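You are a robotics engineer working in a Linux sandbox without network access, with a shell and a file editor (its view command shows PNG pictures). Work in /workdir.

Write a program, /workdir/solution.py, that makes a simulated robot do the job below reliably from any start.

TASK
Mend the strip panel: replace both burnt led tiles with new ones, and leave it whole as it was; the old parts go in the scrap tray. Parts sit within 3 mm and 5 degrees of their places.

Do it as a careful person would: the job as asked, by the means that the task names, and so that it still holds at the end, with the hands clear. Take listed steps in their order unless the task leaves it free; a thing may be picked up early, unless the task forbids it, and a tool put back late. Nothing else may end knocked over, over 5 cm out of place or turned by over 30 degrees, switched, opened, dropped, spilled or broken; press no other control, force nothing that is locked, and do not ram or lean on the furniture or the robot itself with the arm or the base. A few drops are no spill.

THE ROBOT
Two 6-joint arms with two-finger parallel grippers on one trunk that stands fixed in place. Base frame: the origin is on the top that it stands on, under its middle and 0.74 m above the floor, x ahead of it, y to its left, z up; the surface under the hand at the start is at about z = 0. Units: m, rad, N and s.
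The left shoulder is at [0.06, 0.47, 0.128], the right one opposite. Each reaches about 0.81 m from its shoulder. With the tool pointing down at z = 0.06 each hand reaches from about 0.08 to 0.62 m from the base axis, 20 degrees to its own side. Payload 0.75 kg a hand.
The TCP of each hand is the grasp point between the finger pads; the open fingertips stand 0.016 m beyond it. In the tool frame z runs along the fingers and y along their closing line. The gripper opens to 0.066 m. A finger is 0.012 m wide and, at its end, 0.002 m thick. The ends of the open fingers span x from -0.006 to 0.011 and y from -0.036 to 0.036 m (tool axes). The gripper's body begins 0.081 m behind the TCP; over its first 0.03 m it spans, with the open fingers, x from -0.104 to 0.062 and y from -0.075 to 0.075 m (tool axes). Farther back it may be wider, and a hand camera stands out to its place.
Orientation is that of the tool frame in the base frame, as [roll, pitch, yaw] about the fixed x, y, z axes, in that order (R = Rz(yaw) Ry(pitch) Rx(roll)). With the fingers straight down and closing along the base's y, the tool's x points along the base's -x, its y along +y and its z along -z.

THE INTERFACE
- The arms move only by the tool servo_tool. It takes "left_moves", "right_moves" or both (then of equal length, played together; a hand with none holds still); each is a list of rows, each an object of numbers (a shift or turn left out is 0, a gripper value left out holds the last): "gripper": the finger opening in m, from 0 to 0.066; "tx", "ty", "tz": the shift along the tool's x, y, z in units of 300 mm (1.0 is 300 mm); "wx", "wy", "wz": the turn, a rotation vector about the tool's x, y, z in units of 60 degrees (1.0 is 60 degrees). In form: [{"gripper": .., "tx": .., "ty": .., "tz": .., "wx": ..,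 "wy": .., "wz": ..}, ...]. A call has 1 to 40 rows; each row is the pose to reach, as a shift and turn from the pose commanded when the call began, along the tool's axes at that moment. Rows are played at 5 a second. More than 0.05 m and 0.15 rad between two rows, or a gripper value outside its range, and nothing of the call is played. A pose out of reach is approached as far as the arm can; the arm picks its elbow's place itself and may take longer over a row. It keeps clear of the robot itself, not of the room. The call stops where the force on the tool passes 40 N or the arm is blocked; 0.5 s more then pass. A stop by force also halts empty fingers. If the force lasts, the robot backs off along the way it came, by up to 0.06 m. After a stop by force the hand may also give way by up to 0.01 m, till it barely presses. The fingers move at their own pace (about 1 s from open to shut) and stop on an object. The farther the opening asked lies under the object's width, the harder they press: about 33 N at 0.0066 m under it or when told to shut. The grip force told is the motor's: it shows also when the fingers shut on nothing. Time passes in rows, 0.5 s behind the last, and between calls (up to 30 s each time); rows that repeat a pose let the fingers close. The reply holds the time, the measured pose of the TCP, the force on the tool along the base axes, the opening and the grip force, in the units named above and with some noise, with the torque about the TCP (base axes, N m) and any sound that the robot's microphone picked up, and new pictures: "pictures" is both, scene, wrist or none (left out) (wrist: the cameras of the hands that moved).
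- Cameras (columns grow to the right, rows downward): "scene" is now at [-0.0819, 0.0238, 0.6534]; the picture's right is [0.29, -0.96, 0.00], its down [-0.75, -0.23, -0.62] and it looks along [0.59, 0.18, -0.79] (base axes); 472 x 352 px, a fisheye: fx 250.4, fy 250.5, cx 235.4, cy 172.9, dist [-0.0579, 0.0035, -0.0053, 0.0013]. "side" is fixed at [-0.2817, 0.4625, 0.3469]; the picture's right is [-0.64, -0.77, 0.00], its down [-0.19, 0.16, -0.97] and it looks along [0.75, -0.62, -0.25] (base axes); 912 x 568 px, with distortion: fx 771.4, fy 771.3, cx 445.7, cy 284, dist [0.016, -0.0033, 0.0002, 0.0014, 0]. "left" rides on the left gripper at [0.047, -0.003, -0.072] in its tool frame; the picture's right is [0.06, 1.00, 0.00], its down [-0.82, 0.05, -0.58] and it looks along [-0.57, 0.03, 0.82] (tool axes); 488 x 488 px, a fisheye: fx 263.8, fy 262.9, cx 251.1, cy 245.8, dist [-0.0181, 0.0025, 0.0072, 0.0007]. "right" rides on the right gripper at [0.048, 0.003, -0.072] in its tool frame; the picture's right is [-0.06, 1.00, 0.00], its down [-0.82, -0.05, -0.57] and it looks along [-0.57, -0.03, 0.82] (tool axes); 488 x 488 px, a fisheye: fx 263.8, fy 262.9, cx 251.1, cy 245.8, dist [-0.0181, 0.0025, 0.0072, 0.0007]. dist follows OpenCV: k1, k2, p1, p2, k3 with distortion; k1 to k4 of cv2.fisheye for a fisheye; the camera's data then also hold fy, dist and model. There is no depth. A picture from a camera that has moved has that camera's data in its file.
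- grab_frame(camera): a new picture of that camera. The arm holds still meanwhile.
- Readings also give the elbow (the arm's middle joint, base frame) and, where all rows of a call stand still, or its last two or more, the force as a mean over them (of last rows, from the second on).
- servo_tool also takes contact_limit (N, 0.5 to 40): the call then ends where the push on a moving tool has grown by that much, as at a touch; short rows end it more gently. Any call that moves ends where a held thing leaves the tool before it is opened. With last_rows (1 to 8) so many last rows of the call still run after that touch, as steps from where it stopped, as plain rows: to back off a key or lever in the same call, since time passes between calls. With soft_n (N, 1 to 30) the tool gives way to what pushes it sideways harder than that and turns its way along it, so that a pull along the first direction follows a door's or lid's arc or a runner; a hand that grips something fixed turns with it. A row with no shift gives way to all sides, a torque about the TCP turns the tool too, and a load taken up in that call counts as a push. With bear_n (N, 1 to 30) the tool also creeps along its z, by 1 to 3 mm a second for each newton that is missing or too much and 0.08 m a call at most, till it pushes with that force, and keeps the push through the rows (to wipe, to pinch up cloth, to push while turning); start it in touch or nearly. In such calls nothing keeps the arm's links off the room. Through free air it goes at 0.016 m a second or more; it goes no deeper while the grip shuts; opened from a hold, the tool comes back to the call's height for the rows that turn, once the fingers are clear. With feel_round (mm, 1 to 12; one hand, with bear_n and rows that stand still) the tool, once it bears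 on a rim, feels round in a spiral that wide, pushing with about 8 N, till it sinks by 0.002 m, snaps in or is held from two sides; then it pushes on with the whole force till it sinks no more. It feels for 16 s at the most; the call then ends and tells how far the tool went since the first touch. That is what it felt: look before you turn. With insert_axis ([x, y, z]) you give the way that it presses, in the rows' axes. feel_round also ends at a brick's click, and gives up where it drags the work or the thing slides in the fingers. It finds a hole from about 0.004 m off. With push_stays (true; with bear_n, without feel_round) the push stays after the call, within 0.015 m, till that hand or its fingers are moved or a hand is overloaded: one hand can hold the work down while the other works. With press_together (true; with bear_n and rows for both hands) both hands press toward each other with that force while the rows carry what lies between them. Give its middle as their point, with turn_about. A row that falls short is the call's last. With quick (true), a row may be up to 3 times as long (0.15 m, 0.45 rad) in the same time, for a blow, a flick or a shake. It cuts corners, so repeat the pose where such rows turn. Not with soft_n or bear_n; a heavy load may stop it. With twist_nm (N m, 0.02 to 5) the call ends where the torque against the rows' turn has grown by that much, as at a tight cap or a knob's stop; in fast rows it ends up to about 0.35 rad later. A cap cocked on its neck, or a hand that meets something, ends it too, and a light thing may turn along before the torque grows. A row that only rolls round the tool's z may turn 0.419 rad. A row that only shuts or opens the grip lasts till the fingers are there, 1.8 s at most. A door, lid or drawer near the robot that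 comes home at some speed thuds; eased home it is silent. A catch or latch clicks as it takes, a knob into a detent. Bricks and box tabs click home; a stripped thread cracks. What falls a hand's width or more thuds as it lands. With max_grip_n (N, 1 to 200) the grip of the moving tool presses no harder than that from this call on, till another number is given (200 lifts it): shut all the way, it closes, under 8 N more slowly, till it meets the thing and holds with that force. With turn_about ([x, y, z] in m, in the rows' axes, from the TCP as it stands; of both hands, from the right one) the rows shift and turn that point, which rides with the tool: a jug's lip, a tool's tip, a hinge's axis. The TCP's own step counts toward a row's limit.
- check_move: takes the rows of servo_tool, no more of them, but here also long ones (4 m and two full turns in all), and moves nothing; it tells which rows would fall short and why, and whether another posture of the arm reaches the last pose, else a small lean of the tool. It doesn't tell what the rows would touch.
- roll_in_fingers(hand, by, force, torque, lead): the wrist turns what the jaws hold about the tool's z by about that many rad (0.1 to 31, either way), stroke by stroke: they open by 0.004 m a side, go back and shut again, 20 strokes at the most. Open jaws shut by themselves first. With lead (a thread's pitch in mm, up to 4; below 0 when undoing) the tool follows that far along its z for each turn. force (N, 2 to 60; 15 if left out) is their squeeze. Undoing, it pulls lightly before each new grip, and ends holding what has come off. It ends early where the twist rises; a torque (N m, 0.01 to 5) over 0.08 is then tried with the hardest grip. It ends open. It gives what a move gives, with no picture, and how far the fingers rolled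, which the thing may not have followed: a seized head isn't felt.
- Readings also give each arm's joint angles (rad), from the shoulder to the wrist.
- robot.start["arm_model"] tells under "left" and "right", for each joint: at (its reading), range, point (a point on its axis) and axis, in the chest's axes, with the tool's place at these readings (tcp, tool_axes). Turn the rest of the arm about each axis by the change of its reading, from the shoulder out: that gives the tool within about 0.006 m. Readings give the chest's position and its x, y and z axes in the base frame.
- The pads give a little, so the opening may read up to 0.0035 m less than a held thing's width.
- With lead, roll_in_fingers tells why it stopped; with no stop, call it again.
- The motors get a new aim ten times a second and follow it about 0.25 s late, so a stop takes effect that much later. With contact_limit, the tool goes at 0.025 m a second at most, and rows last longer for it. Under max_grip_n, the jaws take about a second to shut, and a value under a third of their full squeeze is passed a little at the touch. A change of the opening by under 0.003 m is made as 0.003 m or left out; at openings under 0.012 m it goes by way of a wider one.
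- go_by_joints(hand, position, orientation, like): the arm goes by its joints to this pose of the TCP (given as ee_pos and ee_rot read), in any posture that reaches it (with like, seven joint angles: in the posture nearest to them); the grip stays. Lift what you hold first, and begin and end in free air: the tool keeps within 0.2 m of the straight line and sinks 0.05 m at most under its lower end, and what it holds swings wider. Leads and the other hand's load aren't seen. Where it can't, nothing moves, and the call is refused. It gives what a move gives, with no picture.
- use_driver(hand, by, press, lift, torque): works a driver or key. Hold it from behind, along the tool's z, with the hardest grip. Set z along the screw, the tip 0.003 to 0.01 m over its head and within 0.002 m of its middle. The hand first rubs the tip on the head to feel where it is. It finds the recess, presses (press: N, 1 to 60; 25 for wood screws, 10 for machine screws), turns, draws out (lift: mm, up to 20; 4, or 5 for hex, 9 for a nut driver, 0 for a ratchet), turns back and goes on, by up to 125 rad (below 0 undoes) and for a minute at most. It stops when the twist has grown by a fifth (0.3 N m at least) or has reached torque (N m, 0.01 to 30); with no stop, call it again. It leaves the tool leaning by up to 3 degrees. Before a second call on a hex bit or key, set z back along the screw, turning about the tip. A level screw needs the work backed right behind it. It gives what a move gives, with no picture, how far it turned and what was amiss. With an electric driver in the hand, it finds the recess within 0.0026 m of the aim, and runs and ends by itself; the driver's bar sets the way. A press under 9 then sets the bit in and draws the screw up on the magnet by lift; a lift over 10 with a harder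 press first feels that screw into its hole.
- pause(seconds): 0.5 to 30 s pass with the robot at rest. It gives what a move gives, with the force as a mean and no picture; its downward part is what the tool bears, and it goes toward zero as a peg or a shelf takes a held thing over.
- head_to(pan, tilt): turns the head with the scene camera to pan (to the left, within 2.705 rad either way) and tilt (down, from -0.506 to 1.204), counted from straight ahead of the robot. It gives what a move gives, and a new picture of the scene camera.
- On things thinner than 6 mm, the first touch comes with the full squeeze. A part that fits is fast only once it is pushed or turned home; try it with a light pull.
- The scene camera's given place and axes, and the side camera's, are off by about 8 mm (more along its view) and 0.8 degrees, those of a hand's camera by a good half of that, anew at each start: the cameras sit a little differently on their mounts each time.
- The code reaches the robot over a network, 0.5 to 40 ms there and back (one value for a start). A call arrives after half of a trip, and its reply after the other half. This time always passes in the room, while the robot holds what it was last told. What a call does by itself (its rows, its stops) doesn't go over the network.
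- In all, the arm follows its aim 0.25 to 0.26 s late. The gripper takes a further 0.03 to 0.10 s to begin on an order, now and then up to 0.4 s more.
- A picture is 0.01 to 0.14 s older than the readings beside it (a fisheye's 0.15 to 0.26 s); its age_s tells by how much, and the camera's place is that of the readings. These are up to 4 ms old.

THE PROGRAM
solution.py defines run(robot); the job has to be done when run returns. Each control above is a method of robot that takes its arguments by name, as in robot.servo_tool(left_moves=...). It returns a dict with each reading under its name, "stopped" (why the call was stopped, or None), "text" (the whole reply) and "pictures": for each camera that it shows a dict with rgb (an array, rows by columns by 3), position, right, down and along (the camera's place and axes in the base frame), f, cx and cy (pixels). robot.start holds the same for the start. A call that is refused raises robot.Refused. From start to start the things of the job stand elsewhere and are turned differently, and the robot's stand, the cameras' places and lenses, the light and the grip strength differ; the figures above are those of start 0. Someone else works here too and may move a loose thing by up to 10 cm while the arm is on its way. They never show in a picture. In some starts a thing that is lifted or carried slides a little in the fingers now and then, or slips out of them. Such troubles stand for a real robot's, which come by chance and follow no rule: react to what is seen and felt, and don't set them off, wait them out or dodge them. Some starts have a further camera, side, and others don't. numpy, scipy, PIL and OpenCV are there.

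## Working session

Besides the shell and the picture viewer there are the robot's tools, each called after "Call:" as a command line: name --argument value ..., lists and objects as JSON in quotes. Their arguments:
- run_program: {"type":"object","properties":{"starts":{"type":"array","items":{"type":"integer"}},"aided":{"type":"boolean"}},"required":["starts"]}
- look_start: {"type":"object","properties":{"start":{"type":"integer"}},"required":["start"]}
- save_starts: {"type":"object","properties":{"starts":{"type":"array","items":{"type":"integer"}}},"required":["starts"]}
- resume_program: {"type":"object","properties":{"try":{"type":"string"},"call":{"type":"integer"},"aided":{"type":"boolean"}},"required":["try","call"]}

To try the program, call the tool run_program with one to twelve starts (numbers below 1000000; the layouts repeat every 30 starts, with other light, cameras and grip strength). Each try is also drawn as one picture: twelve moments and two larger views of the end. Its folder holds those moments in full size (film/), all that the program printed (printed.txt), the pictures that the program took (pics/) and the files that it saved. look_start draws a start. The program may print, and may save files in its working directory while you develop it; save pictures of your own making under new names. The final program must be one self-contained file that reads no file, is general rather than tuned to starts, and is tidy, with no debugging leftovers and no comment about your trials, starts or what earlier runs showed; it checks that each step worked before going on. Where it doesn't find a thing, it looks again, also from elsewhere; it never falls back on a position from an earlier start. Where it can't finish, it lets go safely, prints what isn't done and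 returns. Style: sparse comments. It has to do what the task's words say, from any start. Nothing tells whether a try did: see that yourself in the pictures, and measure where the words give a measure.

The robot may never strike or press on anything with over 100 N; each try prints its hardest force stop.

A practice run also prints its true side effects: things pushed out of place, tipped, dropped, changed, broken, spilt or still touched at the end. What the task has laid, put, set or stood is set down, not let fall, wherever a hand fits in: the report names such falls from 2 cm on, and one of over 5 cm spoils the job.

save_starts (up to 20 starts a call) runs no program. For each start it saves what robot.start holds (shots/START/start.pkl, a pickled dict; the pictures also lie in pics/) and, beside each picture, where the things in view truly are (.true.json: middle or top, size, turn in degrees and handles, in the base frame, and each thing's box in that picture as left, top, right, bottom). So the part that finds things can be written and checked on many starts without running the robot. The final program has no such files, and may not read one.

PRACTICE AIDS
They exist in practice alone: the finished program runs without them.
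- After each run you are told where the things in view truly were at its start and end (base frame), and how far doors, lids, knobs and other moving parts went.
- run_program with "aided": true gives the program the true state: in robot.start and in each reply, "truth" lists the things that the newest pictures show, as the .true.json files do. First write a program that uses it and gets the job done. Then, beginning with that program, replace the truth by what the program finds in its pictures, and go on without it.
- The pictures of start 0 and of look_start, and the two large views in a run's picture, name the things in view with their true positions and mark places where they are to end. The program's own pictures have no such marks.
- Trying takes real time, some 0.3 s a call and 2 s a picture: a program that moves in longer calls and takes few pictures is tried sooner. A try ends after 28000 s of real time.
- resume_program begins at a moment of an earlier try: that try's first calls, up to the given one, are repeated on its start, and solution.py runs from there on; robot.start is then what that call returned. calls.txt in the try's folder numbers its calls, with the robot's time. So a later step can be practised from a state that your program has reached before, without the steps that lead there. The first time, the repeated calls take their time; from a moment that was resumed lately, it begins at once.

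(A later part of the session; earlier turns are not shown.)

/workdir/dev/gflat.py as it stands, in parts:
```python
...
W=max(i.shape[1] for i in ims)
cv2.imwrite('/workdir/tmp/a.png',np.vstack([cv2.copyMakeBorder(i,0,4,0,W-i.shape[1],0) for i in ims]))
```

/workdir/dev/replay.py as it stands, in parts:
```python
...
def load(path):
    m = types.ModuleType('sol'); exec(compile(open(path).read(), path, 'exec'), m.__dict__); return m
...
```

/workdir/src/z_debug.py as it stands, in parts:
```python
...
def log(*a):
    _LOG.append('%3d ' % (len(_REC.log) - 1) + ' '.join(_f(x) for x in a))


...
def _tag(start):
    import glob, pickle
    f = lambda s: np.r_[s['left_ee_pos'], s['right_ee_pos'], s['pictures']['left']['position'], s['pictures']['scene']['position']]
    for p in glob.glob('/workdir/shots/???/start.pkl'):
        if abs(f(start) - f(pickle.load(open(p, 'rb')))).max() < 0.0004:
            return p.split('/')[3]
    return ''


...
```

Call:
run_program --starts '[120,121,122,123,124,125,126,127,129,131]'

```text
start 120: the program ran to its end; ended at 949 s after 621 calls; force stops 0; side effects: none; picture: runs/021_start120/film.png
truly, at the start (base frame, m): led tile middle [0.31, 0.086, 0.044], turned -90.0 degrees; led tile middle [0.439, -0.013, 0.008], turned -6.0 degrees; led tile middle [0.31, 0.009, 0.044], turned -90.0 degrees; led tile middle [0.31, -0.029, 0.044], turned -90.0 degrees; led tile middle [0.31, -0.068, 0.044], turned -90.0 degrees; led tile middle [0.158, 0.007, 0.008], turned -18.0 degrees; louvred mask middle [0.31, 0.048, 0.046], turned -90.0 degrees; louvred mask middle [0.31, -0.068, 0.046], turned -90.0 degrees; burnt led tile middle [0.31, 0.048, 0.044], turned -90.0 degrees; burnt led tile middle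 [0.31, -0.106, 0.044], turned -90.0 degrees; scrap tray inside top [0.33, -0.285, 0.004], turned -90.0 degrees; scrap tray middle [0.33, -0.285, 0.013], turned -90.0 degrees; leaflet middle [0.623, 0.054, 0.133], turned -85.0 degrees
truly, at the end (base frame, m): 
120 [['take off mask 1', 'set_down travel', 0.15], ['fit a new tile 5', 'line_up travel', 0.5]]
Stopped: a part is nowhere in sight. Not done: fit a new tile 5, put back mask 2
UNFINISHED [' 44 put_aside the part slipped out of the fingers', '351 fit the part slipped out of the fingers', '373 fit the fingers did not close on the part'] real 1893 s

start 121: the program ran to its end; ended at 179 s after 168 calls; force stops 0; side effects: none; picture: runs/021_start121/film.png
truly, at the start (base frame, m): led tile middle [0.31, 0.086, 0.044], turned -90.0 degrees; led tile middle [0.278, 0.251, 0.008], turned 147.0 degrees; led tile middle [0.31, 0.009, 0.044], turned -90.0 degrees; led tile middle [0.31, -0.029, 0.044], turned -90.0 degrees; led tile middle [0.31, -0.068, 0.044], turned -90.0 degrees; led tile middle [0.412, 0.014, 0.008], turned 42.0 degrees; louvred mask middle [0.31, 0.048, 0.046], turned -90.0 degrees; louvred mask middle [0.31, -0.068, 0.046], turned -90.0 degrees; burnt led tile middle [0.31, 0.048, 0.044], turned -90.0 degrees; burnt led tile middle [0.31, -0.106, 0.044], turned -90.0 degrees; scrap tray inside top [0.33, -0.285, 0.004], turned -90.0 degrees; leaflet middle [0.565, 0.124, 0.133], turned -87.0 degrees; scrap tray middle [0.33, -0.285, 0.013], turned -90.0 degrees; blue driver middle [0.36, 0.475, 0.01], turned -89.0 degrees; short green bar middle [0.265, 0.475, 0.009], turned -2.0 degrees
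truly, at the end (base frame, m): led tile middle [0.31, 0.086, 0.044], turned -90.0 degrees; led tile middle [0.278, 0.251, 0.008], turned 147.0 degrees; led tile middle [0.31, 0.009, 0.044], turned -90.0 degrees; led tile middle [0.31, -0.029, 0.044], turned -90.0 degrees; led tile middle [0.31, -0.068, 0.044], turned -90.0 degrees; led tile middle [0.412, 0.014, 0.008], turned 42.0 degrees; louvred mask middle [0.31, 0.048, 0.046], turned -90.0 degrees; louvred mask middle [0.245, -0.066, 0.01], turned -93.0 degrees; burnt led tile middle [0.31, 0.048, 0.044], turned -90.0 degrees; burnt led tile middle [0.31, -0.106, 0.044], turned -90.0 degrees; scrap tray inside top [0.33, -0.285, 0.004], turned -90.0 degrees; blue driver middle [0.36, 0.475, 0.01], turned -89.0 degrees; long green bar middle [0.362, 0.525, 0.009], turned -88.0 degrees; short green bar middle [0.265, 0.475, 0.009], turned -2.0 degrees; long green bar middle [0.265, 0.525, 0.009], turned -94.0 degrees; long green bar middle [0.362, 0.575, 0.009], turned -91.0 degrees
121 [['take off mask 1', 'set_down travel', 0.6], ['scrap tile 5', 'scrap travel', 0.1]]
Stopped: something is in the fingers' way. Not done: take off mask 1, scrap tile 1, fit a new tile 1, put back mask 1, take off mask 2, scrap tile 5, fit a new tile 5, put back mask 2
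UNFINISHED [' 44 put_aside the part slipped out of the fingers', " 58 put_aside something is in the fingers' way", " 69 put_aside something is in the fingers' way", " 80 put_aside something is in the fingers' way", " 91 put_aside something is in the fingers' way", "102 put_aside something is in the fingers' way", "113 put_aside something is in the fingers' way", "124 put_aside something is in the fingers' way", "135 put_aside something is in the fingers' way", "145 put_aside something is in the fingers' way", "156 put_aside something is in the fingers' way", "167 put_aside something is in the fingers' way"] real 380 s

start 122: the program ran to its end; ended at 464 s after 373 calls; force stops 0; side effects: none; picture: runs/021_start122/film.png
truly, at the start (base frame, m): led tile middle [0.31, 0.086, 0.044], turned -90.0 degrees; led tile middle [0.403, 0.244, 0.008], turned 27.0 degrees; led tile middle [0.31, 0.009, 0.044], turned -90.0 degrees; led tile middle [0.31, -0.029, 0.044], turned -90.0 degrees; led tile middle [0.31, -0.068, 0.044], turned -90.0 degrees; led tile middle [0.388, -0.101, 0.008], turned 10.0 degrees; louvred mask middle [0.31, 0.048, 0.046], turned -90.0 degrees; louvred mask middle [0.31, -0.068, 0.046], turned -90.0 degrees; burnt led tile middle [0.31, 0.048, 0.044], turned -90.0 degrees; burnt led tile middle [0.31, -0.106, 0.044], turned -90.0 degrees; scrap tray inside top [0.33, -0.285, 0.004], turned -90.0 degrees; scrap tray middle [0.33, -0.285, 0.013], turned -90.0 degrees; leaflet middle [0.567, -0.113, 0.133], turned -77.0 degrees; blue driver middle [0.36, 0.475, 0.01], turned -89.0 degrees; short green bar middle [0.265, 0.475, 0.009], turned -2.0 degrees
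truly, at the end (base frame, m): led tile middle [0.31, 0.086, 0.044], turned -90.0 degrees; led tile middle [0.403, 0.244, 0.008], turned 27.0 degrees; led tile middle [0.31, 0.009, 0.044], turned -90.0 degrees; led tile middle [0.31, -0.029, 0.044], turned -90.0 degrees; led tile middle [0.31, -0.068, 0.044], turned -90.0 degrees; led tile middle [0.388, -0.101, 0.008], turned 10.0 degrees; louvred mask middle [0.31, 0.048, 0.046], turned -90.0 degrees; louvred mask middle [0.184, -0.066, 0.01], turned -90.0 degrees; burnt led tile middle [0.31, 0.048, 0.044], turned -90.0 degrees; burnt led tile middle [0.31, -0.106, 0.045], turned -90.0 degrees; scrap tray inside top [0.33, -0.285, 0.004], turned -90.0 degrees; blue driver middle [0.36, 0.475, 0.01], turned -89.0 degrees; long green bar middle [0.362, 0.525, 0.009], turned -88.0 degrees; short green bar middle [0.265, 0.475, 0.009], turned -2.0 degrees; long green bar middle [0.265, 0.525, 0.009], turned -94.0 degrees; long green bar middle [0.362, 0.575, 0.009], turned -91.0 degrees
122 [['scrap tile 1', 'scrap travel', 0.1], ['put back mask 2', 'line_up travel', 0.4]]
Stopped: the part is gone. Not done: scrap tile 1, fit a new tile 1, put back mask 1, take off mask 2, scrap tile 5, fit a new tile 5, put back mask 2
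UNFINISHED [' 86 scrap the part slipped out of the fingers', '111 scrap the fingers did not close on the part', '145 scrap the fingers did not close on the part', '166 scrap the fingers did not close on the part', '172 scrap the part is gone', '205 scrap the fingers did not close on the part', '227 scrap the fingers did not close on the part', '249 scrap the fingers did not close on the part', '278 scrap the fingers did not close on the part', '299 scrap the fingers did not close on the part', '363 scrap the fingers did not close on the part', '372 scrap the part is gone'] real 941 s

start 123: the program ran to its end; ended at 363 s after 353 calls; force stops 0; side effects: none; picture: runs/021_start123/film.png
truly, at the start (base frame, m): led tile middle [0.31, 0.036, 0.044], turned -90.0 degrees; led tile middle [0.392, 0.075, 0.008], turned -153.0 degrees; led tile middle [0.31, -0.041, 0.044], turned -90.0 degrees; led tile middle [0.31, -0.079, 0.044], turned -90.0 degrees; led tile middle [0.31, -0.118, 0.044], turned -90.0 degrees; led tile middle [0.152, 0.231, 0.008], turned -34.0 degrees; louvred mask middle [0.31, -0.002, 0.046], turned -90.0 degrees; louvred mask middle [0.31, -0.118, 0.046], turned -90.0 degrees; burnt led tile middle [0.31, -0.002, 0.044], turned -90.0 degrees; burnt led tile middle [0.31, -0.156, 0.044], turned -90.0 degrees; scrap tray inside top [0.33, -0.335, 0.004], turned -90.0 degrees; leaflet middle [0.57, -0.062, 0.133], turned -89.0 degrees; scrap tray middle [0.33, -0.335, 0.013], turned -90.0 degrees; blue driver middle [0.36, 0.425, 0.01], turned -89.0 degrees; short green bar middle [0.265, 0.425, 0.009], turned -2.0 degrees
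truly, at the end (base frame, m): led tile middle [0.31, 0.036, 0.044], turned -90.0 degrees; led tile middle [0.392, 0.075, 0.008], turned -153.0 degrees; led tile middle [0.31, -0.041, 0.044], turned -90.0 degrees; led tile middle [0.31, -0.079, 0.044], turned -90.0 degrees; led tile middle [0.31, -0.118, 0.044], turned -90.0 degrees; led tile middle [0.152, 0.231, 0.008], turned -34.0 degrees; louvred mask middle [0.31, -0.002, 0.046], turned -90.0 degrees; louvred mask middle [0.169, -0.127, 0.01], turned -95.0 degrees; burnt led tile middle [0.31, -0.002, 0.044], turned -90.0 degrees; burnt led tile middle [0.301, -0.247, 0.008], turned 82.0 degrees; scrap tray inside top [0.33, -0.336, 0.004], turned -90.0 degrees; long green bar middle [0.362, 0.475, 0.009], turned -88.0 degrees; long green bar middle [0.265, 0.475, 0.009], turned -94.0 degrees; blue driver middle [0.36, 0.425, 0.01], turned -89.0 degrees; long green bar middle [0.362, 0.525, 0.009], turned -91.0 degrees; short green bar middle [0.265, 0.525, 0.009], turned -4.0 degrees
123 [['scrap tile 1', 'scrap travel', 0.5], ['put back mask 2', 'line_up move -travel', 0.9]]
Stopped: the fingers did not close on the part. Not done: scrap tile 1, fit a new tile 1, put back mask 1, take off mask 2, scrap tile 5, fit a new tile 5, put back mask 2
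UNFINISHED [' 89 scrap the part slipped out of the fingers', '125 scrap the fingers did not close on the part', '145 scrap the fingers did not close on the part', '164 scrap the fingers did not close on the part', '184 scrap the fingers did not close on the part', '207 scrap the fingers did not close on the part', '230 scrap the fingers did not close on the part', '253 scrap the fingers did not close on the part', '274 scrap the fingers did not close on the part', '297 scrap the fingers did not close on the part', '328 scrap the fingers did not close on the part', '352 scrap the fingers did not close on the part'] real 768 s

start 124: the program ran to its end; ended at 970 s after 801 calls; force stops 0; side effects: sr burnt1 was dropped, not set down; picture: runs/021_start124/film.png
truly, at the start (base frame, m): led tile middle [0.31, 0.086, 0.044], turned -90.0 degrees; led tile middle [0.401, 0.324, 0.008], turned 83.0 degrees; led tile middle [0.31, 0.009, 0.044], turned -90.0 degrees; led tile middle [0.31, -0.029, 0.044], turned -90.0 degrees; led tile middle [0.31, -0.068, 0.044], turned -90.0 degrees; led tile middle [0.434, 0.118, 0.008], turned 142.0 degrees; louvred mask middle [0.31, 0.048, 0.046], turned -90.0 degrees; louvred mask middle [0.31, -0.068, 0.046], turned -90.0 degrees; burnt led tile middle [0.31, 0.048, 0.044], turned -90.0 degrees; burnt led tile middle [0.31, -0.106, 0.044], turned -90.0 degrees; scrap tray inside top [0.33, -0.285, 0.004], turned -90.0 degrees; scrap tray middle [0.33, -0.285, 0.013], turned -90.0 degrees; leaflet middle [0.638, 0.004, 0.133], turned -89.0 degrees
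truly, at the end (base frame, m): led tile middle [0.31, 0.086, 0.044], turned -90.0 degrees; led tile middle [0.422, -0.154, 0.008], turned 135.0 degrees; led tile middle [0.31, 0.009, 0.044], turned -90.0 degrees; led tile middle [0.31, -0.029, 0.044], turned -90.0 degrees; led tile middle [0.31, -0.068, 0.044], turned -90.0 degrees; led tile middle [0.31, -0.106, 0.044], turned 90.0 degrees; louvred mask middle [0.185, 0.049, 0.01], turned -91.0 degrees; louvred mask middle [0.31, -0.068, 0.046], turned -90.0 degrees; burnt led tile middle [0.359, -0.305, 0.012], turned 4.0 degrees; burnt led tile middle [0.33, -0.257, 0.012], turned -90.0 degrees; scrap tray inside top [0.33, -0.285, 0.004], turned -90.0 degrees; blue driver middle [0.36, 0.475, 0.01], turned -89.0 degrees; long green bar middle [0.362, 0.525, 0.009], turned -88.0 degrees; short green bar middle [0.265, 0.475, 0.009], turned -2.0 degrees; long green bar middle [0.265, 0.525, 0.009], turned -94.0 degrees; long green bar middle [0.362, 0.575, 0.009], turned -91.0 degrees
124 [['fit a new tile 1', 'line_up travel', 0.9], ['scrap tile 5', 'scrap travel', 0.9]]
Stopped: the fingers did not close on the part. Not done: scrap tile 5, fit a new tile 5, put back mask 2
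UNFINISHED ['165 fit the part slipped out of the fingers', '197 fit the part in the fingers cannot be made out', '269 fit the part is gone', '447 scrap the part slipped out of the fingers', '488 scrap the part is gone', '502 scrap the part is gone', '529 scrap the fingers did not close on the part', '548 scrap the fingers did not close on the part', '575 scrap the fingers did not close on the part', '595 scrap the fingers did not close on the part', '648 scrap the fingers did not close on the part', '654 scrap the part is gone'] real 2095 s

start 125: the program ran to its end; ended at 1281 s after 780 calls; force stops 0; side effects: none; picture: runs/021_start125/film.png
truly, at the start (base frame, m): led tile middle [0.31, 0.086, 0.044], turned -90.0 degrees; led tile middle [0.416, -0.022, 0.008], turned -93.0 degrees; led tile middle [0.31, 0.009, 0.044], turned -90.0 degrees; led tile middle [0.31, -0.029, 0.044], turned -90.0 degrees; led tile middle [0.31, -0.068, 0.044], turned -90.0 degrees; led tile middle [0.214, 0.015, 0.008], turned -166.0 degrees; louvred mask middle [0.31, 0.048, 0.046], turned -90.0 degrees; louvred mask middle [0.31, -0.068, 0.046], turned -90.0 degrees; burnt led tile middle [0.31, 0.048, 0.044], turned -90.0 degrees; burnt led tile middle [0.31, -0.106, 0.044], turned -90.0 degrees; scrap tray inside top [0.33, -0.285, 0.004], turned -90.0 degrees; scrap tray middle [0.33, -0.285, 0.013], turned -90.0 degrees; leaflet middle [0.609, -0.018, 0.133], turned -100.0 degrees; blue driver middle [0.36, 0.475, 0.01], turned -89.0 degrees; short green bar middle [0.265, 0.475, 0.009], turned -2.0 degrees
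truly, at the end (base frame, m): led tile middle [0.31, 0.086, 0.044], turned -90.0 degrees; led tile middle [0.31, -0.106, 0.044], turned 90.0 degrees; led tile middle [0.31, 0.009, 0.044], turned -90.0 degrees; led tile middle [0.31, -0.029, 0.044], turned -90.0 degrees; led tile middle [0.31, -0.068, 0.044], turned -90.0 degrees; led tile middle [0.245, -0.085, 0.012], turned -126.0 degrees; louvred mask middle [0.199, 0.043, 0.01], turned -90.0 degrees; louvred mask middle [0.31, -0.068, 0.046], turned -90.0 degrees; burnt led tile middle [0.328, -0.316, 0.012], turned -90.0 degrees; burnt led tile middle [0.329, -0.258, 0.012], turned -90.0 degrees; scrap tray inside top [0.33, -0.285, 0.004], turned -90.0 degrees; blue driver middle [0.36, 0.475, 0.01], turned -89.0 degrees; long green bar middle [0.362, 0.525, 0.009], turned -88.0 degrees; short green bar middle [0.265, 0.475, 0.009], turned -2.0 degrees; long green bar middle [0.265, 0.525, 0.009], turned -94.0 degrees; long green bar middle [0.362, 0.575, 0.009], turned -91.0 degrees
125 [['fit a new tile 1', 'line_up move -travel', 0.9], ['take off mask 2', 'draw', 0.0]]
Stopped: a part is nowhere in sight. Not done: fit a new tile 5, put back mask 2
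UNFINISHED ['129 fit the part slipped out of the fingers', '152 fit the fingers did not close on the part', '202 fit the plug is crosswise to its socket', '550 fit the arm was stopped on its way'] real 2517 s

start 126: the program ran to its end; ended at 985 s after 903 calls; force stops 0; side effects: none; picture: runs/021_start126/film.png
truly, at the start (base frame, m): led tile middle [0.26, 0.086, 0.044], turned -90.0 degrees; led tile middle [0.353, 0.245, 0.008], turned -121.0 degrees; led tile middle [0.26, 0.009, 0.044], turned -90.0 degrees; led tile middle [0.26, -0.029, 0.044], turned -90.0 degrees; led tile middle [0.26, -0.068, 0.044], turned -90.0 degrees; led tile middle [0.342, -0.102, 0.008], turned -53.0 degrees; louvred mask middle [0.26, 0.048, 0.046], turned -90.0 degrees; louvred mask middle [0.26, -0.068, 0.046], turned -90.0 degrees; burnt led tile middle [0.26, 0.048, 0.044], turned -90.0 degrees; burnt led tile middle [0.26, -0.106, 0.044], turned -90.0 degrees; scrap tray inside top [0.28, -0.285, 0.004], turned -90.0 degrees; leaflet middle [0.536, 0.001, 0.133], turned -88.0 degrees; scrap tray middle [0.28, -0.285, 0.013], turned -90.0 degrees
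truly, at the end (base frame, m): led tile middle [0.26, 0.086, 0.044], turned -90.0 degrees; led tile middle [0.145, -0.322, 0.008], turned 90.0 degrees; led tile middle [0.26, 0.009, 0.044], turned -90.0 degrees; led tile middle [0.26, -0.029, 0.044], turned -90.0 degrees; led tile middle [0.26, -0.068, 0.044], turned -90.0 degrees; led tile middle [0.26, -0.106, 0.045], turned -91.0 degrees; louvred mask middle [0.26, 0.048, 0.046], turned -90.0 degrees; louvred mask middle [0.148, -0.07, 0.01], turned -90.0 degrees; burnt led tile middle [0.26, 0.048, 0.044], turned -90.0 degrees; burnt led tile middle [0.28, -0.258, 0.012], turned -90.0 degrees; scrap tray inside top [0.28, -0.285, 0.004], turned -90.0 degrees; long green bar middle [0.215, 0.625, 0.009], turned -89.0 degrees; short green bar middle [0.215, 0.575, 0.009], turned -4.0 degrees; short green bar middle [0.312, 0.625, 0.009], turned 2.0 degrees; long green bar middle [0.312, 0.575, 0.009], turned -91.0 degrees; long green bar middle [0.215, 0.525, 0.009], turned -94.0 degrees
126 [['fit a new tile 1', 'line_up hover', 0.8], ['scrap tile 5', 'scrap travel', 0.6]]
Stopped: the part does not go in. Not done: fit a new tile 1, put back mask 1, take off mask 2, scrap tile 5, fit a new tile 5, put back mask 2
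UNFINISHED ['136 fit the part slipped out of the fingers', '155 fit the fingers did not close on the part', '240 fit the hand does not get to its place', '244 fit the hand does not get to its place', '248 fit the hand does not get to its place', '252 fit the hand does not get to its place', '350 fit the part does not go in', '442 fit the part does not go in', '536 fit the part does not go in', '651 fit the part does not go in', '761 fit the part does not go in', '888 fit the part does not go in'] real 2460 s

start 127: the program ran to its end; ended at 466 s after 428 calls; force stops 1, the hardest at 40 N; side effects: none; picture: runs/021_start127/film.png
truly, at the start (base frame, m): led tile middle [0.31, 0.086, 0.044], turned -90.0 degrees; led tile middle [0.266, 0.286, 0.008], turned 163.0 degrees; led tile middle [0.31, 0.009, 0.044], turned -90.0 degrees; led tile middle [0.31, -0.029, 0.044], turned -90.0 degrees; led tile middle [0.31, -0.068, 0.044], turned -90.0 degrees; led tile middle [0.136, 0.161, 0.008], turned 133.0 degrees; louvred mask middle [0.31, 0.048, 0.046], turned -90.0 degrees; louvred mask middle [0.31, -0.068, 0.046], turned -90.0 degrees; burnt led tile middle [0.31, 0.048, 0.044], turned -90.0 degrees; burnt led tile middle [0.31, -0.106, 0.044], turned -90.0 degrees; scrap tray inside top [0.33, -0.285, 0.004], turned -90.0 degrees; scrap tray middle [0.33, -0.285, 0.013], turned -90.0 degrees; leaflet middle [0.581, -0.076, 0.133], turned -77.0 degrees; blue driver middle [0.36, 0.475, 0.01], turned -89.0 degrees
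truly, at the end (base frame, m): led tile middle [0.31, 0.086, 0.044], turned -90.0 degrees; led tile middle [0.266, 0.286, 0.008], turned 163.0 degrees; led tile middle [0.31, 0.009, 0.044], turned -90.0 degrees; led tile middle [0.31, -0.029, 0.044], turned -90.0 degrees; led tile middle [0.31, -0.068, 0.044], turned -90.0 degrees; led tile middle [0.31, -0.106, 0.044], turned -90.0 degrees; louvred mask middle [0.31, 0.048, 0.046], turned -90.0 degrees; louvred mask middle [0.242, -0.071, 0.01], turned -96.0 degrees; burnt led tile middle [0.31, 0.048, 0.044], turned -90.0 degrees; burnt led tile middle [0.329, -0.259, 0.012], turned -90.0 degrees; scrap tray inside top [0.33, -0.285, 0.004], turned -90.0 degrees; blue driver middle [0.36, 0.475, 0.01], turned -89.0 degrees; long green bar middle [0.362, 0.525, 0.009], turned -88.0 degrees; short green bar middle [0.265, 0.475, 0.009], turned -2.0 degrees; long green bar middle [0.265, 0.525, 0.009], turned -94.0 degrees; long green bar middle [0.362, 0.575, 0.009], turned -91.0 degrees
127 [['scrap tile 1', 'unplug draw', 0.0], ['put back mask 1', 'line_up move -travel', 0.5]]
Stopped: something is in the fingers' way. Not done: put back mask 1, take off mask 2, scrap tile 5, fit a new tile 5, put back mask 2
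UNFINISHED ['157 fit the part is gone', '206 fit the plug is crosswise to its socket', '290 fit the part slipped out of the fingers', '312 fit the fingers did not close on the part', "326 fit something is in the fingers' way", "338 fit something is in the fingers' way", "349 fit something is in the fingers' way", "361 fit something is in the fingers' way", "372 fit something is in the fingers' way", "382 fit something is in the fingers' way", "393 fit something is in the fingers' way", "403 fit something is in the fingers' way"] real 1039 s

start 129: the program ran to its end; ended at 446 s after 442 calls; force stops 0; side effects: none; picture: runs/021_start129/film.png
truly, at the start (base frame, m): led tile middle [0.31, 0.086, 0.044], turned -90.0 degrees; led tile middle [0.391, 0.181, 0.008], turned -139.0 degrees; led tile middle [0.31, 0.009, 0.044], turned -90.0 degrees; led tile middle [0.31, -0.029, 0.044], turned -90.0 degrees; led tile middle [0.31, -0.068, 0.044], turned -90.0 degrees; led tile middle [0.475, 0.17, 0.008], turned 9.0 degrees; louvred mask middle [0.31, 0.048, 0.046], turned -90.0 degrees; louvred mask middle [0.31, -0.068, 0.046], turned -90.0 degrees; burnt led tile middle [0.31, 0.048, 0.044], turned -90.0 degrees; burnt led tile middle [0.31, -0.106, 0.044], turned -90.0 degrees; scrap tray inside top [0.33, -0.285, 0.004], turned -90.0 degrees; scrap tray middle [0.33, -0.285, 0.013], turned -90.0 degrees; leaflet middle [0.577, -0.125, 0.133], turned -81.0 degrees; blue driver middle [0.36, 0.475, 0.01], turned -89.0 degrees; short green bar middle [0.265, 0.475, 0.009], turned -2.0 degrees
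truly, at the end (base frame, m): led tile middle [0.31, 0.086, 0.044], turned -90.0 degrees; led tile middle [0.31, -0.106, 0.044], turned 90.0 degrees; led tile middle [0.31, 0.009, 0.044], turned -90.0 degrees; led tile middle [0.31, -0.029, 0.044], turned -90.0 degrees; led tile middle [0.31, -0.068, 0.044], turned -90.0 degrees; led tile middle [0.475, 0.17, 0.008], turned 9.0 degrees; louvred mask middle [0.191, 0.043, 0.01], turned -90.0 degrees; louvred mask middle [0.31, -0.068, 0.046], turned -90.0 degrees; burnt led tile middle [0.307, 0.048, 0.048], turned -89.0 degrees; burnt led tile middle [0.33, -0.259, 0.012], turned -90.0 degrees; scrap tray inside top [0.33, -0.285, 0.004], turned -90.0 degrees; blue driver middle [0.36, 0.475, 0.01], turned -89.0 degrees; long green bar middle [0.362, 0.525, 0.009], turned -88.0 degrees; short green bar middle [0.265, 0.475, 0.009], turned -2.0 degrees; long green bar middle [0.362, 0.575, 0.009], turned -91.0 degrees; long green bar middle [0.265, 0.525, 0.009], turned -94.0 degrees
129 [['fit a new tile 1', 'pick nudge -sink', 0.9], ['fit a new tile 5', 'line_up move -travel', 0.3]]
Stopped: the panel's LEDs are not in sight. Not done: scrap tile 5, fit a new tile 5, put back mask 2
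UNFINISHED ['132 fit the part slipped out of the fingers', '334 scrap the part does not come off', '359 scrap the part does not come off', "365 scrap the panel's LEDs are not in sight", "371 scrap the panel's LEDs are not in sight", '395 scrap the part does not come off', '423 scrap the part does not come off', "426 scrap the panel's LEDs are not in sight", "429 scrap the panel's LEDs are not in sight", "432 scrap the panel's LEDs are not in sight", "435 scrap the panel's LEDs are not in sight", "438 scrap the panel's LEDs are not in sight"] real 998 s

start 131: the program ran to its end; ended at 821 s after 571 calls; force stops 0; side effects: none; picture: runs/021_start131/film.png
truly, at the start (base frame, m): led tile middle [0.26, -0.014, 0.044], turned -90.0 degrees; led tile middle [0.101, -0.076, 0.008], turned 133.0 degrees; led tile middle [0.26, -0.091, 0.044], turned -90.0 degrees; led tile middle [0.26, -0.129, 0.044], turned -90.0 degrees; led tile middle [0.26, -0.168, 0.044], turned -90.0 degrees; led tile middle [0.397, -0.075, 0.008], turned -121.0 degrees; louvred mask middle [0.26, -0.052, 0.046], turned -90.0 degrees; louvred mask middle [0.26, -0.168, 0.046], turned -90.0 degrees; burnt led tile middle [0.26, -0.052, 0.044], turned -90.0 degrees; burnt led tile middle [0.26, -0.206, 0.044], turned -90.0 degrees; scrap tray inside top [0.28, -0.385, 0.004], turned -90.0 degrees; black visor middle [0.395, 0.485, 0.021], turned -88.0 degrees; long green bar middle [0.312, 0.475, 0.009], turned -91.0 degrees; long green bar middle [0.312, 0.425, 0.009], turned -88.0 degrees; short green bar middle [0.312, 0.525, 0.009], turned 2.0 degrees; blue driver middle [0.31, 0.375, 0.01], turned -89.0 degrees
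truly, at the end (base frame, m): led tile middle [0.26, -0.014, 0.044], turned -90.0 degrees; led tile middle [0.26, -0.206, 0.044], turned -90.0 degrees; led tile middle [0.26, -0.091, 0.044], turned -90.0 degrees; led tile middle [0.26, -0.129, 0.044], turned -90.0 degrees; led tile middle [0.26, -0.168, 0.044], turned -90.0 degrees; led tile middle [0.344, -0.122, 0.008], turned -30.0 degrees; louvred mask middle [0.149, -0.02, 0.01], turned -90.0 degrees; louvred mask middle [0.26, -0.168, 0.046], turned -90.0 degrees; burnt led tile middle [0.283, -0.416, 0.012], turned 90.0 degrees; burnt led tile middle [0.28, -0.358, 0.012], turned -90.0 degrees; scrap tray inside top [0.28, -0.385, 0.004], turned -90.0 degrees; black visor middle [0.395, 0.485, 0.021], turned -88.0 degrees; long green bar middle [0.312, 0.475, 0.009], turned -91.0 degrees; long green bar middle [0.312, 0.425, 0.009], turned -88.0 degrees; short green bar middle [0.312, 0.525, 0.009], turned 2.0 degrees; blue driver middle [0.31, 0.375, 0.01], turned -89.0 degrees
131 [['put back mask 1', 'line_up travel', 0.9], ['fit a new tile 5', 'line_up travel', 0.7]]
Stopped: a part is nowhere in sight. Not done: fit a new tile 5, put back mask 2
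UNFINISHED ['174 fit the part slipped out of the fingers', '331 fit the part slipped out of the fingers', '355 fit the fingers did not close on the part'] real 1729 s
```

```bash
cd /workdir; ls runs | tail -12; cat > dev/lg.sh <<'E'
#!/bin/bash
# lg.sh RUN_startS from to [exclude regex]
awk -v a=$2 -v b=$3 '$1>=a && $1<=b' /workdir/runs/$1/log.txt | grep -v -E "${4:-  dn|  up|  pull|  press}" | cut -c1-${5:-125}
E
chmod +x dev/lg.sh; for s in 120 121 122 123 124 125 126 127 129 131; do echo "== $s"; grep -E "INJECT" runs/021_start$s/log.txt; done; dev/lg.sh 021_start122 84 150 "  dn|  up|  pull|  press|plan"; dev/lg.sh 021_start123 88 146 "  dn|  up|  pull|  press|plan"
```

```text
019_start98
019_start99
021_start120
021_start121
021_start122
021_start123
021_start124
021_start125
021_start126
021_start127
021_start129
021_start131
== 120
 43 INJECT take off mask 1 set_down travel 0.150 [0.283 -0.076 0.102]
350 INJECT fit a new tile 5 line_up travel 0.500 [0.304 0.008 0.116]
== 121
 43 INJECT take off mask 1 set_down travel 0.600 [0.198 -0.071 0.1]
== 122
 85 INJECT scrap tile 1 scrap travel 0.100 [0.315 -0.129 0.1]
== 123
 88 INJECT scrap tile 1 scrap travel 0.500 [0.308 -0.259 0.106]
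== 124
164 INJECT fit a new tile 1 line_up travel 0.900 [0.309 -0.051 0.098]
446 INJECT scrap tile 5 scrap travel 0.900 [0.331 -0.314 0.109]
== 125
128 INJECT fit a new tile 1 line_up move -travel 0.900 [0.314 -0.107 0.1]
337 INJECT take off mask 2 draw 0.000 [0.308 0.045 0.064]
== 126
135 INJECT fit a new tile 1 line_up hover 0.800 [0.256 -0.096 0.087]
== 127
 84 INJECT scrap tile 1 unplug draw 0.000 [0.31 -0.102 0.065]
289 INJECT put back mask 1 line_up move -travel 0.500 [0.308 -0.065 0.105]
== 129
131 INJECT fit a new tile 1 pick nudge -sink 0.900 [0.388 0.182 0.049]
== 131
173 INJECT put back mask 1 line_up travel 0.900 [0.186 -0.171 0.107]
330 INJECT fit a new tile 5 line_up travel 0.700 [0.281 -0.091 0.104]
 85 INJECT scrap tile 1 scrap travel 0.100 [0.315 -0.129 0.1]
 86 SETBACK scrap the part slipped out of the fingers
 89 spy tile 59 15.300 [-0.9 38.4 1.6|-3.3 0.3 0.2]
 92 sight right [0.3 -14.3 0.0|0.0 -0.0 0.0] [0 64 64 64 59 53]
 95 sight right [-0.1 -4.7 0.1|-0.1 0.1 -0.0] [0 57 64 64 61 35]
106 seize 0.046
111 SETBACK scrap the fingers did not close on the part
113 loose [0.799 0.412 0.247] [0.708 0.392 -0.095] [0.578 0.197 -0.095] [0.574 0.197 -0.025] [0.552 0.372 0.53] [0.499 0.275 
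116 spy tile 64 0.000 [3.8 17.1 -0.4|0.4 0.8 -5.5]
120 spy tile 64 0.000 [-1.4 2.2 -0.6|0.2 -0.2 1.6]
124 spy tile 38 26.000 [-0.1 39.6 0.2|0.5 -0.2 -0.5]
124 spy tile 34 30.000 [-0.1 39.2 1.0|-0.6 -0.5 -0.3]
127 spy tile 39 25.000 [-0.1 10.2 -1.9|0.8 -0.3 -0.2]
130 spy tile 40 24.000 [-0.0 8.8 2.6|-1.7 -1.2 0.1]
140 seize 0.043
145 SETBACK scrap the fingers did not close on the part
148 spy tile 40 24.000 [-2.6 -33.3 -1.1|-2.3 -0.1 0.1]
148 spy tile 34 30.000 [2.5 4.7 -1.2|-0.1 -1.3 -0.5]
 88 INJECT scrap tile 1 scrap travel 0.500 [0.308 -0.259 0.106]
 89 SETBACK scrap the part slipped out of the fingers
 94 loose [0.88 0.167 0.245] [0.823 0.415 0.08] [0.64 0.387 0.495] [0.625 0.482 0.54] [0.621 0.288 0.495] [0.534 0.208 -0.158
 97 spy tile 64 0.000 [9.6 -16.2 -0.4|-0.6 -0.3 -1.0]
100 spy tile 64 0.000 [-3.0 -11.8 0.1|0.6 0.3 -0.0]
104 spy tile 51 13.000 [-0.9 36.1 0.6|-0.9 -1.0 -2.1]
107 spy tile 48 16.000 [-0.4 -18.6 0.9|-4.7 -1.7 0.1]
110 spy tile 43 21.000 [-0.9 -14.4 -0.2|-3.0 -0.0 0.3]
110 spy tile 36 28.000 [0.4 28.3 -0.4|-1.7 -2.0 -0.8]
120 seize 0.044
125 SETBACK scrap the fingers did not close on the part
128 spy tile 45 19.000 [-1.9 -0.1 -0.4|-2.2 0.2 -1.0]
131 spy tile 51 13.000 [0.1 9.6 0.0|-1.4 -1.6 -0.5]
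141 seize 0.044
145 SETBACK scrap the fingers did not close on the part
```

```bash
cd /workdir && cat > dev/mp.py <<'E'
import sys,pickle,cv2,numpy as np
# mp.py cols scale RUN start:call ...
cols=int(sys.argv[1]); sc=float(sys.argv[2]); ims=[]; C={}
for a in sys.argv[4:]:
    s,n=a.split(':'); n=int(n)
    if s not in C: C={s:pickle.load(open('/workdir/runs/%s_start%s/log.pkl'%(sys.argv[3],s),'rb'))}
    L=C[s]
    while n<len(L)-1 and not L[n][2].get('pictures'): n+=1
    while not L[n][2].get('pictures'): n-=1
    a=np.asarray(list(L[n][2]['pictures'].values())[0]['rgb'])[...,::-1]
    a=cv2.copyMakeBorder(a,0,488-a.shape[0],0,488-a.shape[1],0)
    a=cv2.resize(a,None,fx=sc,fy=sc,interpolation=cv2.INTER_AREA if sc<1 else cv2.INTER_CUBIC); cv2.putText(a,'%s:%d'%(s,n),(3,14),0,0.5,(0,255,255),1); ims.append(a)
while len(ims)%cols: ims.append(0*ims[0])
cv2.imwrite('/workdir/tmp/a.png',np.vstack([np.hstack(ims[i:i+cols]) for i in range(0,len(ims),cols)]))
E
python3 dev/mp.py 5 0.8 021 120:45 120:352 121:45 122:87 123:90 124:166 124:448 125:130 126:137 127:291 131:175 131:332 125:551 129:335 123:94
```

```text
(no output)
```

View /workdir/tmp/a.png

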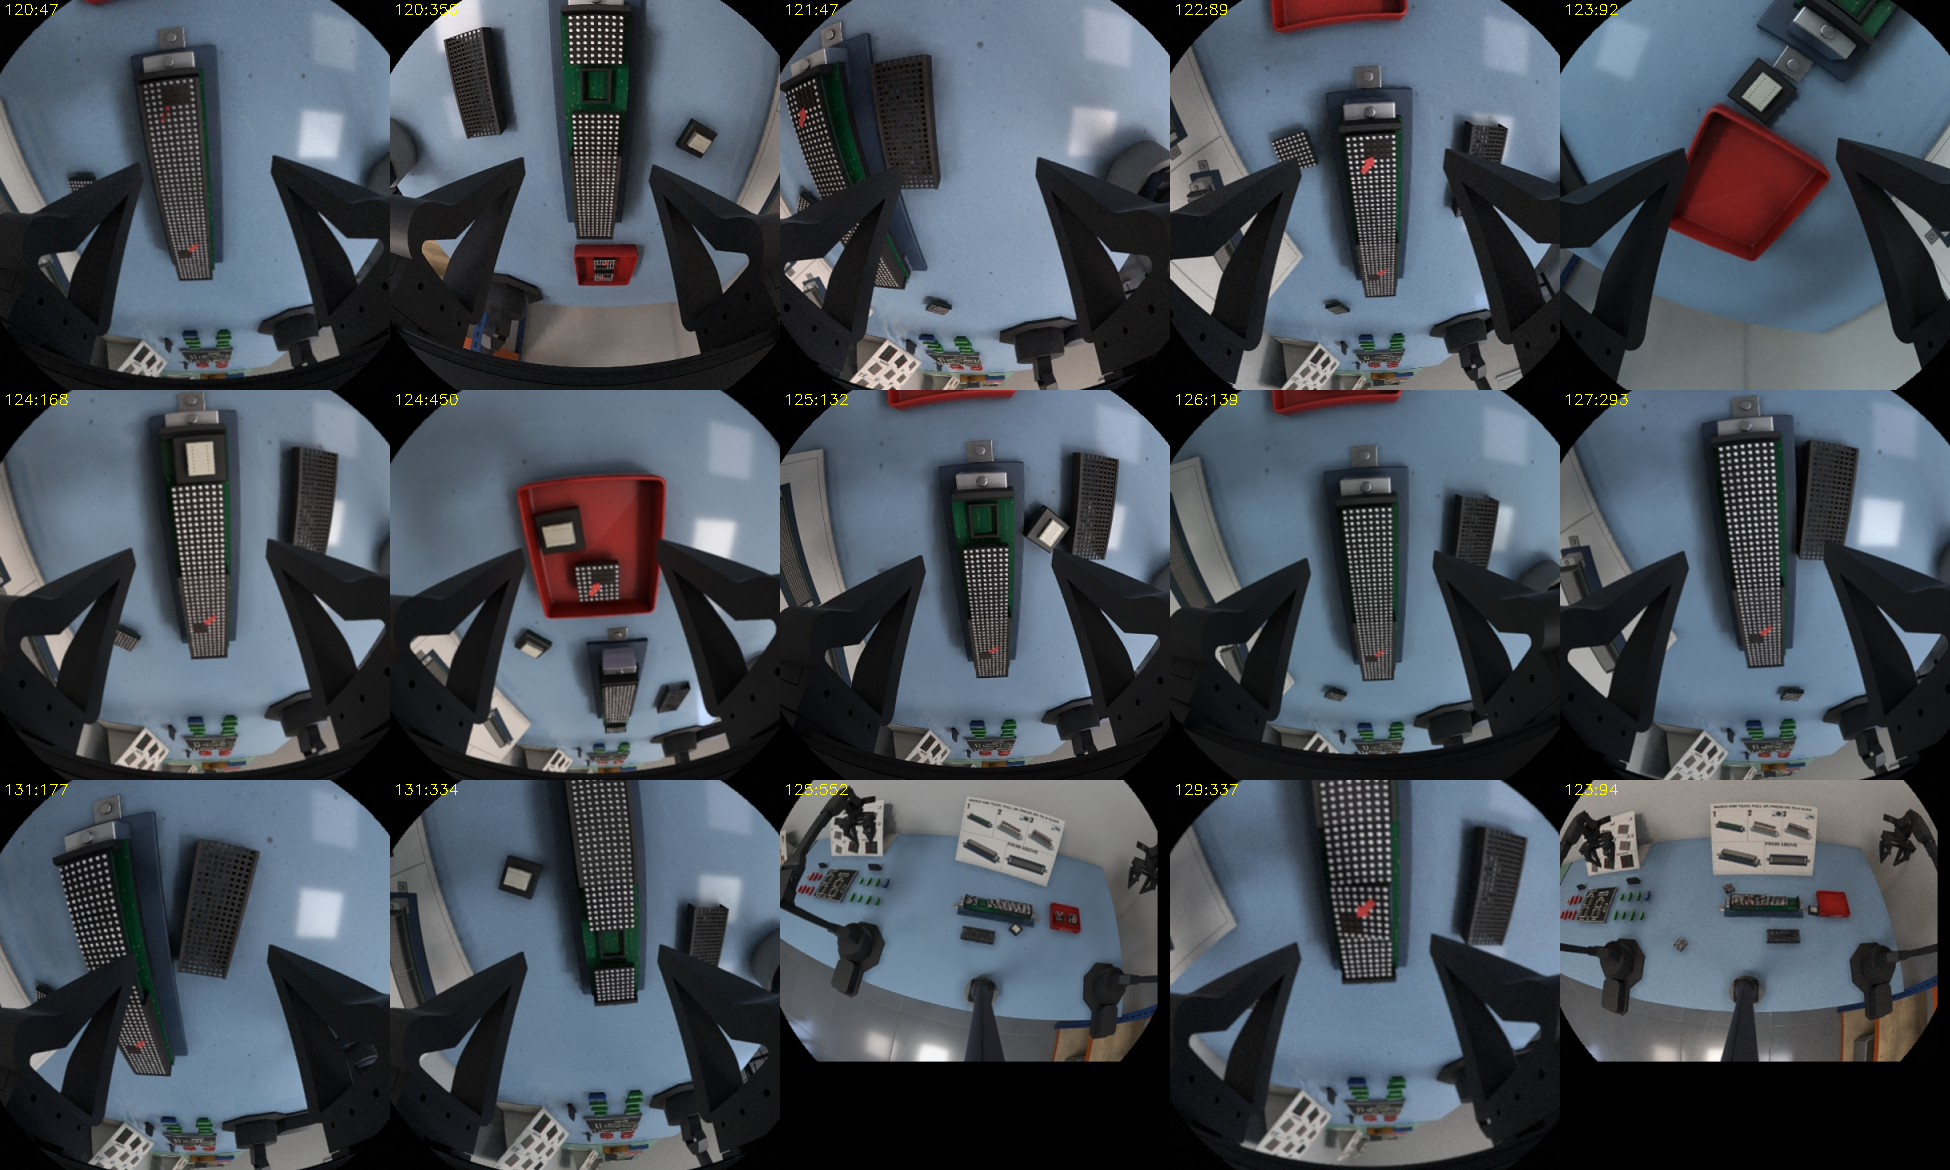

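```bash
cd /workdir && for r in $(ls runs | cut -c1-3 | sort -u); do n=$(ls -d runs/${r}_* | wc -l); s=$(cat runs/${r}_*/log.txt runs/${r}_*/printed.txt 2>/dev/null | grep -c -i -E "slip|thud|left the"); echo -n "$r:$n:$s  "; done; echo; grep -l -i -E "slip|thud" runs/0[01]*/log.txt runs/0[01]*/printed.txt runs/0[01]*/calls.txt 2>/dev/null | head -20; grep -h ">>" runs/021*/log.txt | cut -c5- | sed -E 's/[0-9.]+/N/g' | sort | uniq -c; dev/lg.sh 021_start125 520 556 "  dn|  up|  pull|plan"; dev/lg.sh 021_start129 310 362 "  dn|plan"
```

```text
003:1:0  004:1:0  005:3:0  006:1:0  007:1:0  008:8:0  009:1:0  010:2:0  011:4:0  012:1:0  013:3:0  014:2:0  015:4:0  016:4:0  017:1:0  018:8:0  019:12:0  021:10:23  
     29    >> heard: pop
     10    >> heard: snap
      1    >> heard: snap / stopped in row N (right hand): the force on the tool passed its limit at N N (the readings are from after the stop); the commanded pose is now the measured one
     31    >> left hand out of reach, approached as far as the arm can: row N (row N: the arm is stretched; short by N m and N rad)
      1    >> the right upper arm leant on something, up to N N / stopped in row N (right hand): the arm was blocked; the commanded pose is now the measured one
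535 spy tile 35 73.900 [36.8 -17.2 3.8|0.2 -0.4 0.3]
541 spy tile 51 22.600 [-33.2 -17.6 4.0|-0.1 -0.1 0.2]
550    >> the right upper arm leant on something, up to 21 N / stopped in row 8 (right hand): the arm was blocked; the comman
550 SETBACK fit the arm was stopped on its way
552 loose [0.665 0.258 -0.088] [0.568 0.208 0.005] [0.549 0.365 0.525] [0.524 0.208 0.078] [0.496 0.27 0.528]
310 STEP scrap tile 5
314 sight right [-0.6 0.5 0.9|0.2 0.2 -0.0] [0 0 48 64 53 64]
317 sight right [-0.0 0.1 -0.1|-0.0 0.2 -0.1] [0 0 27 64 55 64]
327    >> heard: pop
328 seize 0.037
328   pull [0.0 0.0 0.0 0.0 0.0 0.0] [1.46 1.92 1.84]
329   pull [-0.4 0.0 -0.0|-0.1 0.0 0.1] [0.1 -0.2 -3.5]
330   pull [-0.3 -0.2 2.0|-0.1 0.0 0.1] [0.7 0.0 -4.3]
331   pull [-2.5 -0.4 6.4|-0.5 0.2 0.1] [-0.6 -3.9 -1.5]
332   pull [-3.2 -0.6 8.4|-0.7 0.3 0.2] [-1.7 -3.2 -2.2]
334 SETBACK scrap the part does not come off
337 sight right [0.3 -0.1 -0.0|-0.0 0.0 0.0] [0 0 46 64 0 61]
340 sight right [-0.4 0.0 0.3|-0.0 0.1 0.0] [0 0 26 64 0 60]
352 seize 0.035
352   pull [0.0 0.0 0.0 0.0 0.0 0.0] [0.78 2.38 1.04]
353   pull [-0.4 0.0 0.6|-0.1 0.1 -0.1] [-2.0 -4.0 -2.2]
354   pull [-1.3 0.0 2.5|-0.3 0.2 0.0] [-1.3 -1.3 -1.8]
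355   pull [-1.8 0.1 3.4|-0.4 0.3 0.0] [-0.1 1.1 -4.6]
356   pull [-2.9 -0.0 5.7|-0.5 0.4 0.2] [-1.8 1.5 -4.7]
357   pull [-1.8 -2.0 11.3|-1.1 0.6 0.1] [-2.4 -4.8 -1.4]
359 SETBACK scrap the part does not come off
362 sight right [0.4 0.1 -0.3|0.0 -0.1 -0.0] [0 0 43 64 5 57]
```

```bash
cd /workdir && python3 - <<'E'
import pickle,numpy as np
L=pickle.load(open('runs/021_start125/log.pkl','rb'))
for n in (547,550): print(n,L[n][0],L[n][2]['right_ee_pos'],L[n][2]['right_ee_rot'],L[n][2]['right_elbow'],L[n][2]['right_joint angles'])
print(L[0][2]['arm_model']['right'])
import glob
E=[]
for f in sorted(glob.glob('runs/019*/log.pkl')):
    L=pickle.load(open(f,'rb'))
    for s in ('right','left'):
        e=np.array([l[2][s+'_elbow'] for l in L if s+'_elbow' in l[2]]); E.append(round(e[:,0].min(),3))
print(E[::2],E[1::2])
E
dev/lg.sh 021_start121 44 60 "plan"; dev/lg.sh 021_start127 290 328 "plan|  dn"; dev/lg.sh 021_start127 318 326 "plan" | tail -5; grep -B12 -A3 "passed its limit" runs/021*/log.txt | cut -c15-150
```

```text
547 pause [0.3237, -0.4764, 0.2798] [3.129, -0.024, -3.077] [0.033, -0.4691, 0.4332] [-0.031, -0.286, 0.0, 1.7, 0.01, 1.754, -0.094]
550 servo_tool [0.2465, -0.3567, 0.187] [3.136, 0.066, -3.086] [-0.0171, -0.5198, 0.42] [0.572, -0.501, 0.0, 2.183, -0.028, 1.401, 0.52]
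{'at': [0.69778, 0.07924, 0.0, 1.46887, 0.00017, 1.61443, 0.6922], 'range': [[-3.05433, 3.05433], [-1.81514, 1.22173], [0.0, 0.0], [0.03491, 3.10669], [-3.05433, 3.05433], [-1.8326, 2.19911], [-3.05433, 3.05433]], 'point': [[0.06, -0.47, -0.048], [0.06, -0.47, 0.0], [0.06, -0.47, 0.0], [0.1237, -0.4166, 0.2944], [0.2769, -0.2881, 0.299], [0.3535, -0.2239, 0.3012], [0.3518, -0.2253, 0.1965]], 'axis': [[0.0, 0.0, 1.0], [-0.6425, 0.7663, 0.0], [0.0, 0.0, 0.0], [-0.6425, 0.7663, 0.0], [0.7661, 0.6423, 0.0228], [-0.6425, 0.7663, 0.0003], [-0.0161, -0.0132, -0.9998]], 'slides': [False, False, False, False, False, False, False], 'tcp': [0.3504, -0.2265, 0.1015], 'tool_axes': [[-0.9999, -0.0047, 0.0154], [-0.0049, 0.9999, -0.0131], [-0.0153, -0.0132, -0.9998]]}
[np.float64(0.037), np.float64(0.048), np.float64(0.036), np.float64(0.049), np.float64(0.053), np.float64(0.051), np.float64(0.03), np.float64(0.053), np.float64(0.052), np.float64(0.051), np.float64(0.029), np.float64(0.041)] [np.float64(0.042), np.float64(0.044), np.float64(0.038), np.float64(0.03), np.float64(0.05), np.float64(0.043), np.float64(0.021), np.float64(0.049), np.float64(0.043), np.float64(0.05), np.float64(0.052), np.float64(0.038)]
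 44 SETBACK put_aside the part slipped out of the fingers
 47 spy mask 0.715 [47.0 -5.2 0.0|0.0 0.0 -3.0]
 50 spy mask 0.713 [5.0 0.7 0.0|0.0 0.0 0.0]
 53 spy mask 0.719 [-1.0 0.1 0.0|0.0 0.0 0.0]
 54   dn [0.3 0.9 21.8|-0.2 0.3 0.2] [-1.1 -0.1 2.3]
 55   dn [-0.1 2.2 20.3|0.2 0.3 0.2] [-2.1 -0.5 6.1]
 56   dn [-1.8 2.9 15.9|0.2 -0.0 0.7] [-2.5 -0.9 6.0]
 57   dn [-3.0 3.2 12.5|0.0 -0.1 0.8] [-2.3 0.7 7.9]
 58 SETBACK put_aside something is in the fingers' way
290 SETBACK fit the part slipped out of the fingers
293 spy mask 0.509 [-65.0 -0.9 -36.0|0.0 0.0 -4.5]
296 sight right [0.1 -0.2 0.3|-0.0 0.0 0.0] [64 64 64 64 53 64]
299 sight right [0.4 -0.1 0.0|0.0 0.1 -0.0] [64 64 64 64 53 43]
309 seize 0.037
312 SETBACK fit the fingers did not close on the part
314 loose [0.701 0.238 -0.08]
317 spy mask 0.741 [6.0 -0.6 0.0|0.0 0.0 -0.7]
320 spy mask 0.756 [0.0 0.0 0.0|0.0 0.0 0.0]
326 SETBACK fit something is in the fingers' way
322   dn [1.8 0.2 20.6|0.2 -0.1 -0.2] [-1.2 -0.1 2.5]
323   dn [1.0 1.4 18.8|0.4 0.0 -0.2] [-0.8 -0.9 5.7]
324   dn [-1.5 1.7 15.0|0.2 0.6 -0.4] [-0.8 0.4 6.2]
325   dn [-2.7 2.6 10.8|0.4 0.3 -0.0] [-3.4 -0.5 8.4]
326 SETBACK fit something is in the fingers' way
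127/log.txt-257   wiggle -2.824 [0.6 1.8 0.7]
127/log.txt-257   dn [-0.2 0.5 1.1|0.2 -0.1 -0.2] [0.6 1.8 0.7]
127/log.txt-257   dn [-0.2 -0.2 1.1|0.2 -0.1 -0.2] [0.6 1.8 0.7]
127/log.txt-257 ENTRY True [-0.2 -0.2 1.1|0.2 -0.1 -0.2] [0.6 1.8 0.7]
127/log.txt-258   press 6 0.853 [0.3 1.8 5.9]
127/log.txt-259   press 10 0.778 [2.2 3.9 10.8]
127/log.txt-260   press 14 0.693 [2.3 4.6 15.5]
127/log.txt-261   press 18 0.687 [3.2 5.8 18.3]
127/log.txt-262   press 22 0.687 [2.9 4.8 22.9]
127/log.txt-263   press 26 0.687 [0.9 3.7 25.3]
127/log.txt-264   press 30 0.687 [3.6 4.6 29.2]
127/log.txt-265   press 34 0.587 [3.2 5.2 30.7]
127/log.txt:266    >> heard: snap / stopped in row 1 (right hand): the force on the tool passed its limit at 40 N (the readings are from
127/log.txt-266   press 38 -0.330 [-0.6 -0.1 -1.2]
127/log.txt-271 STEP put back mask 1
127/log.txt-271 plan 0.016 0.000 right right
```

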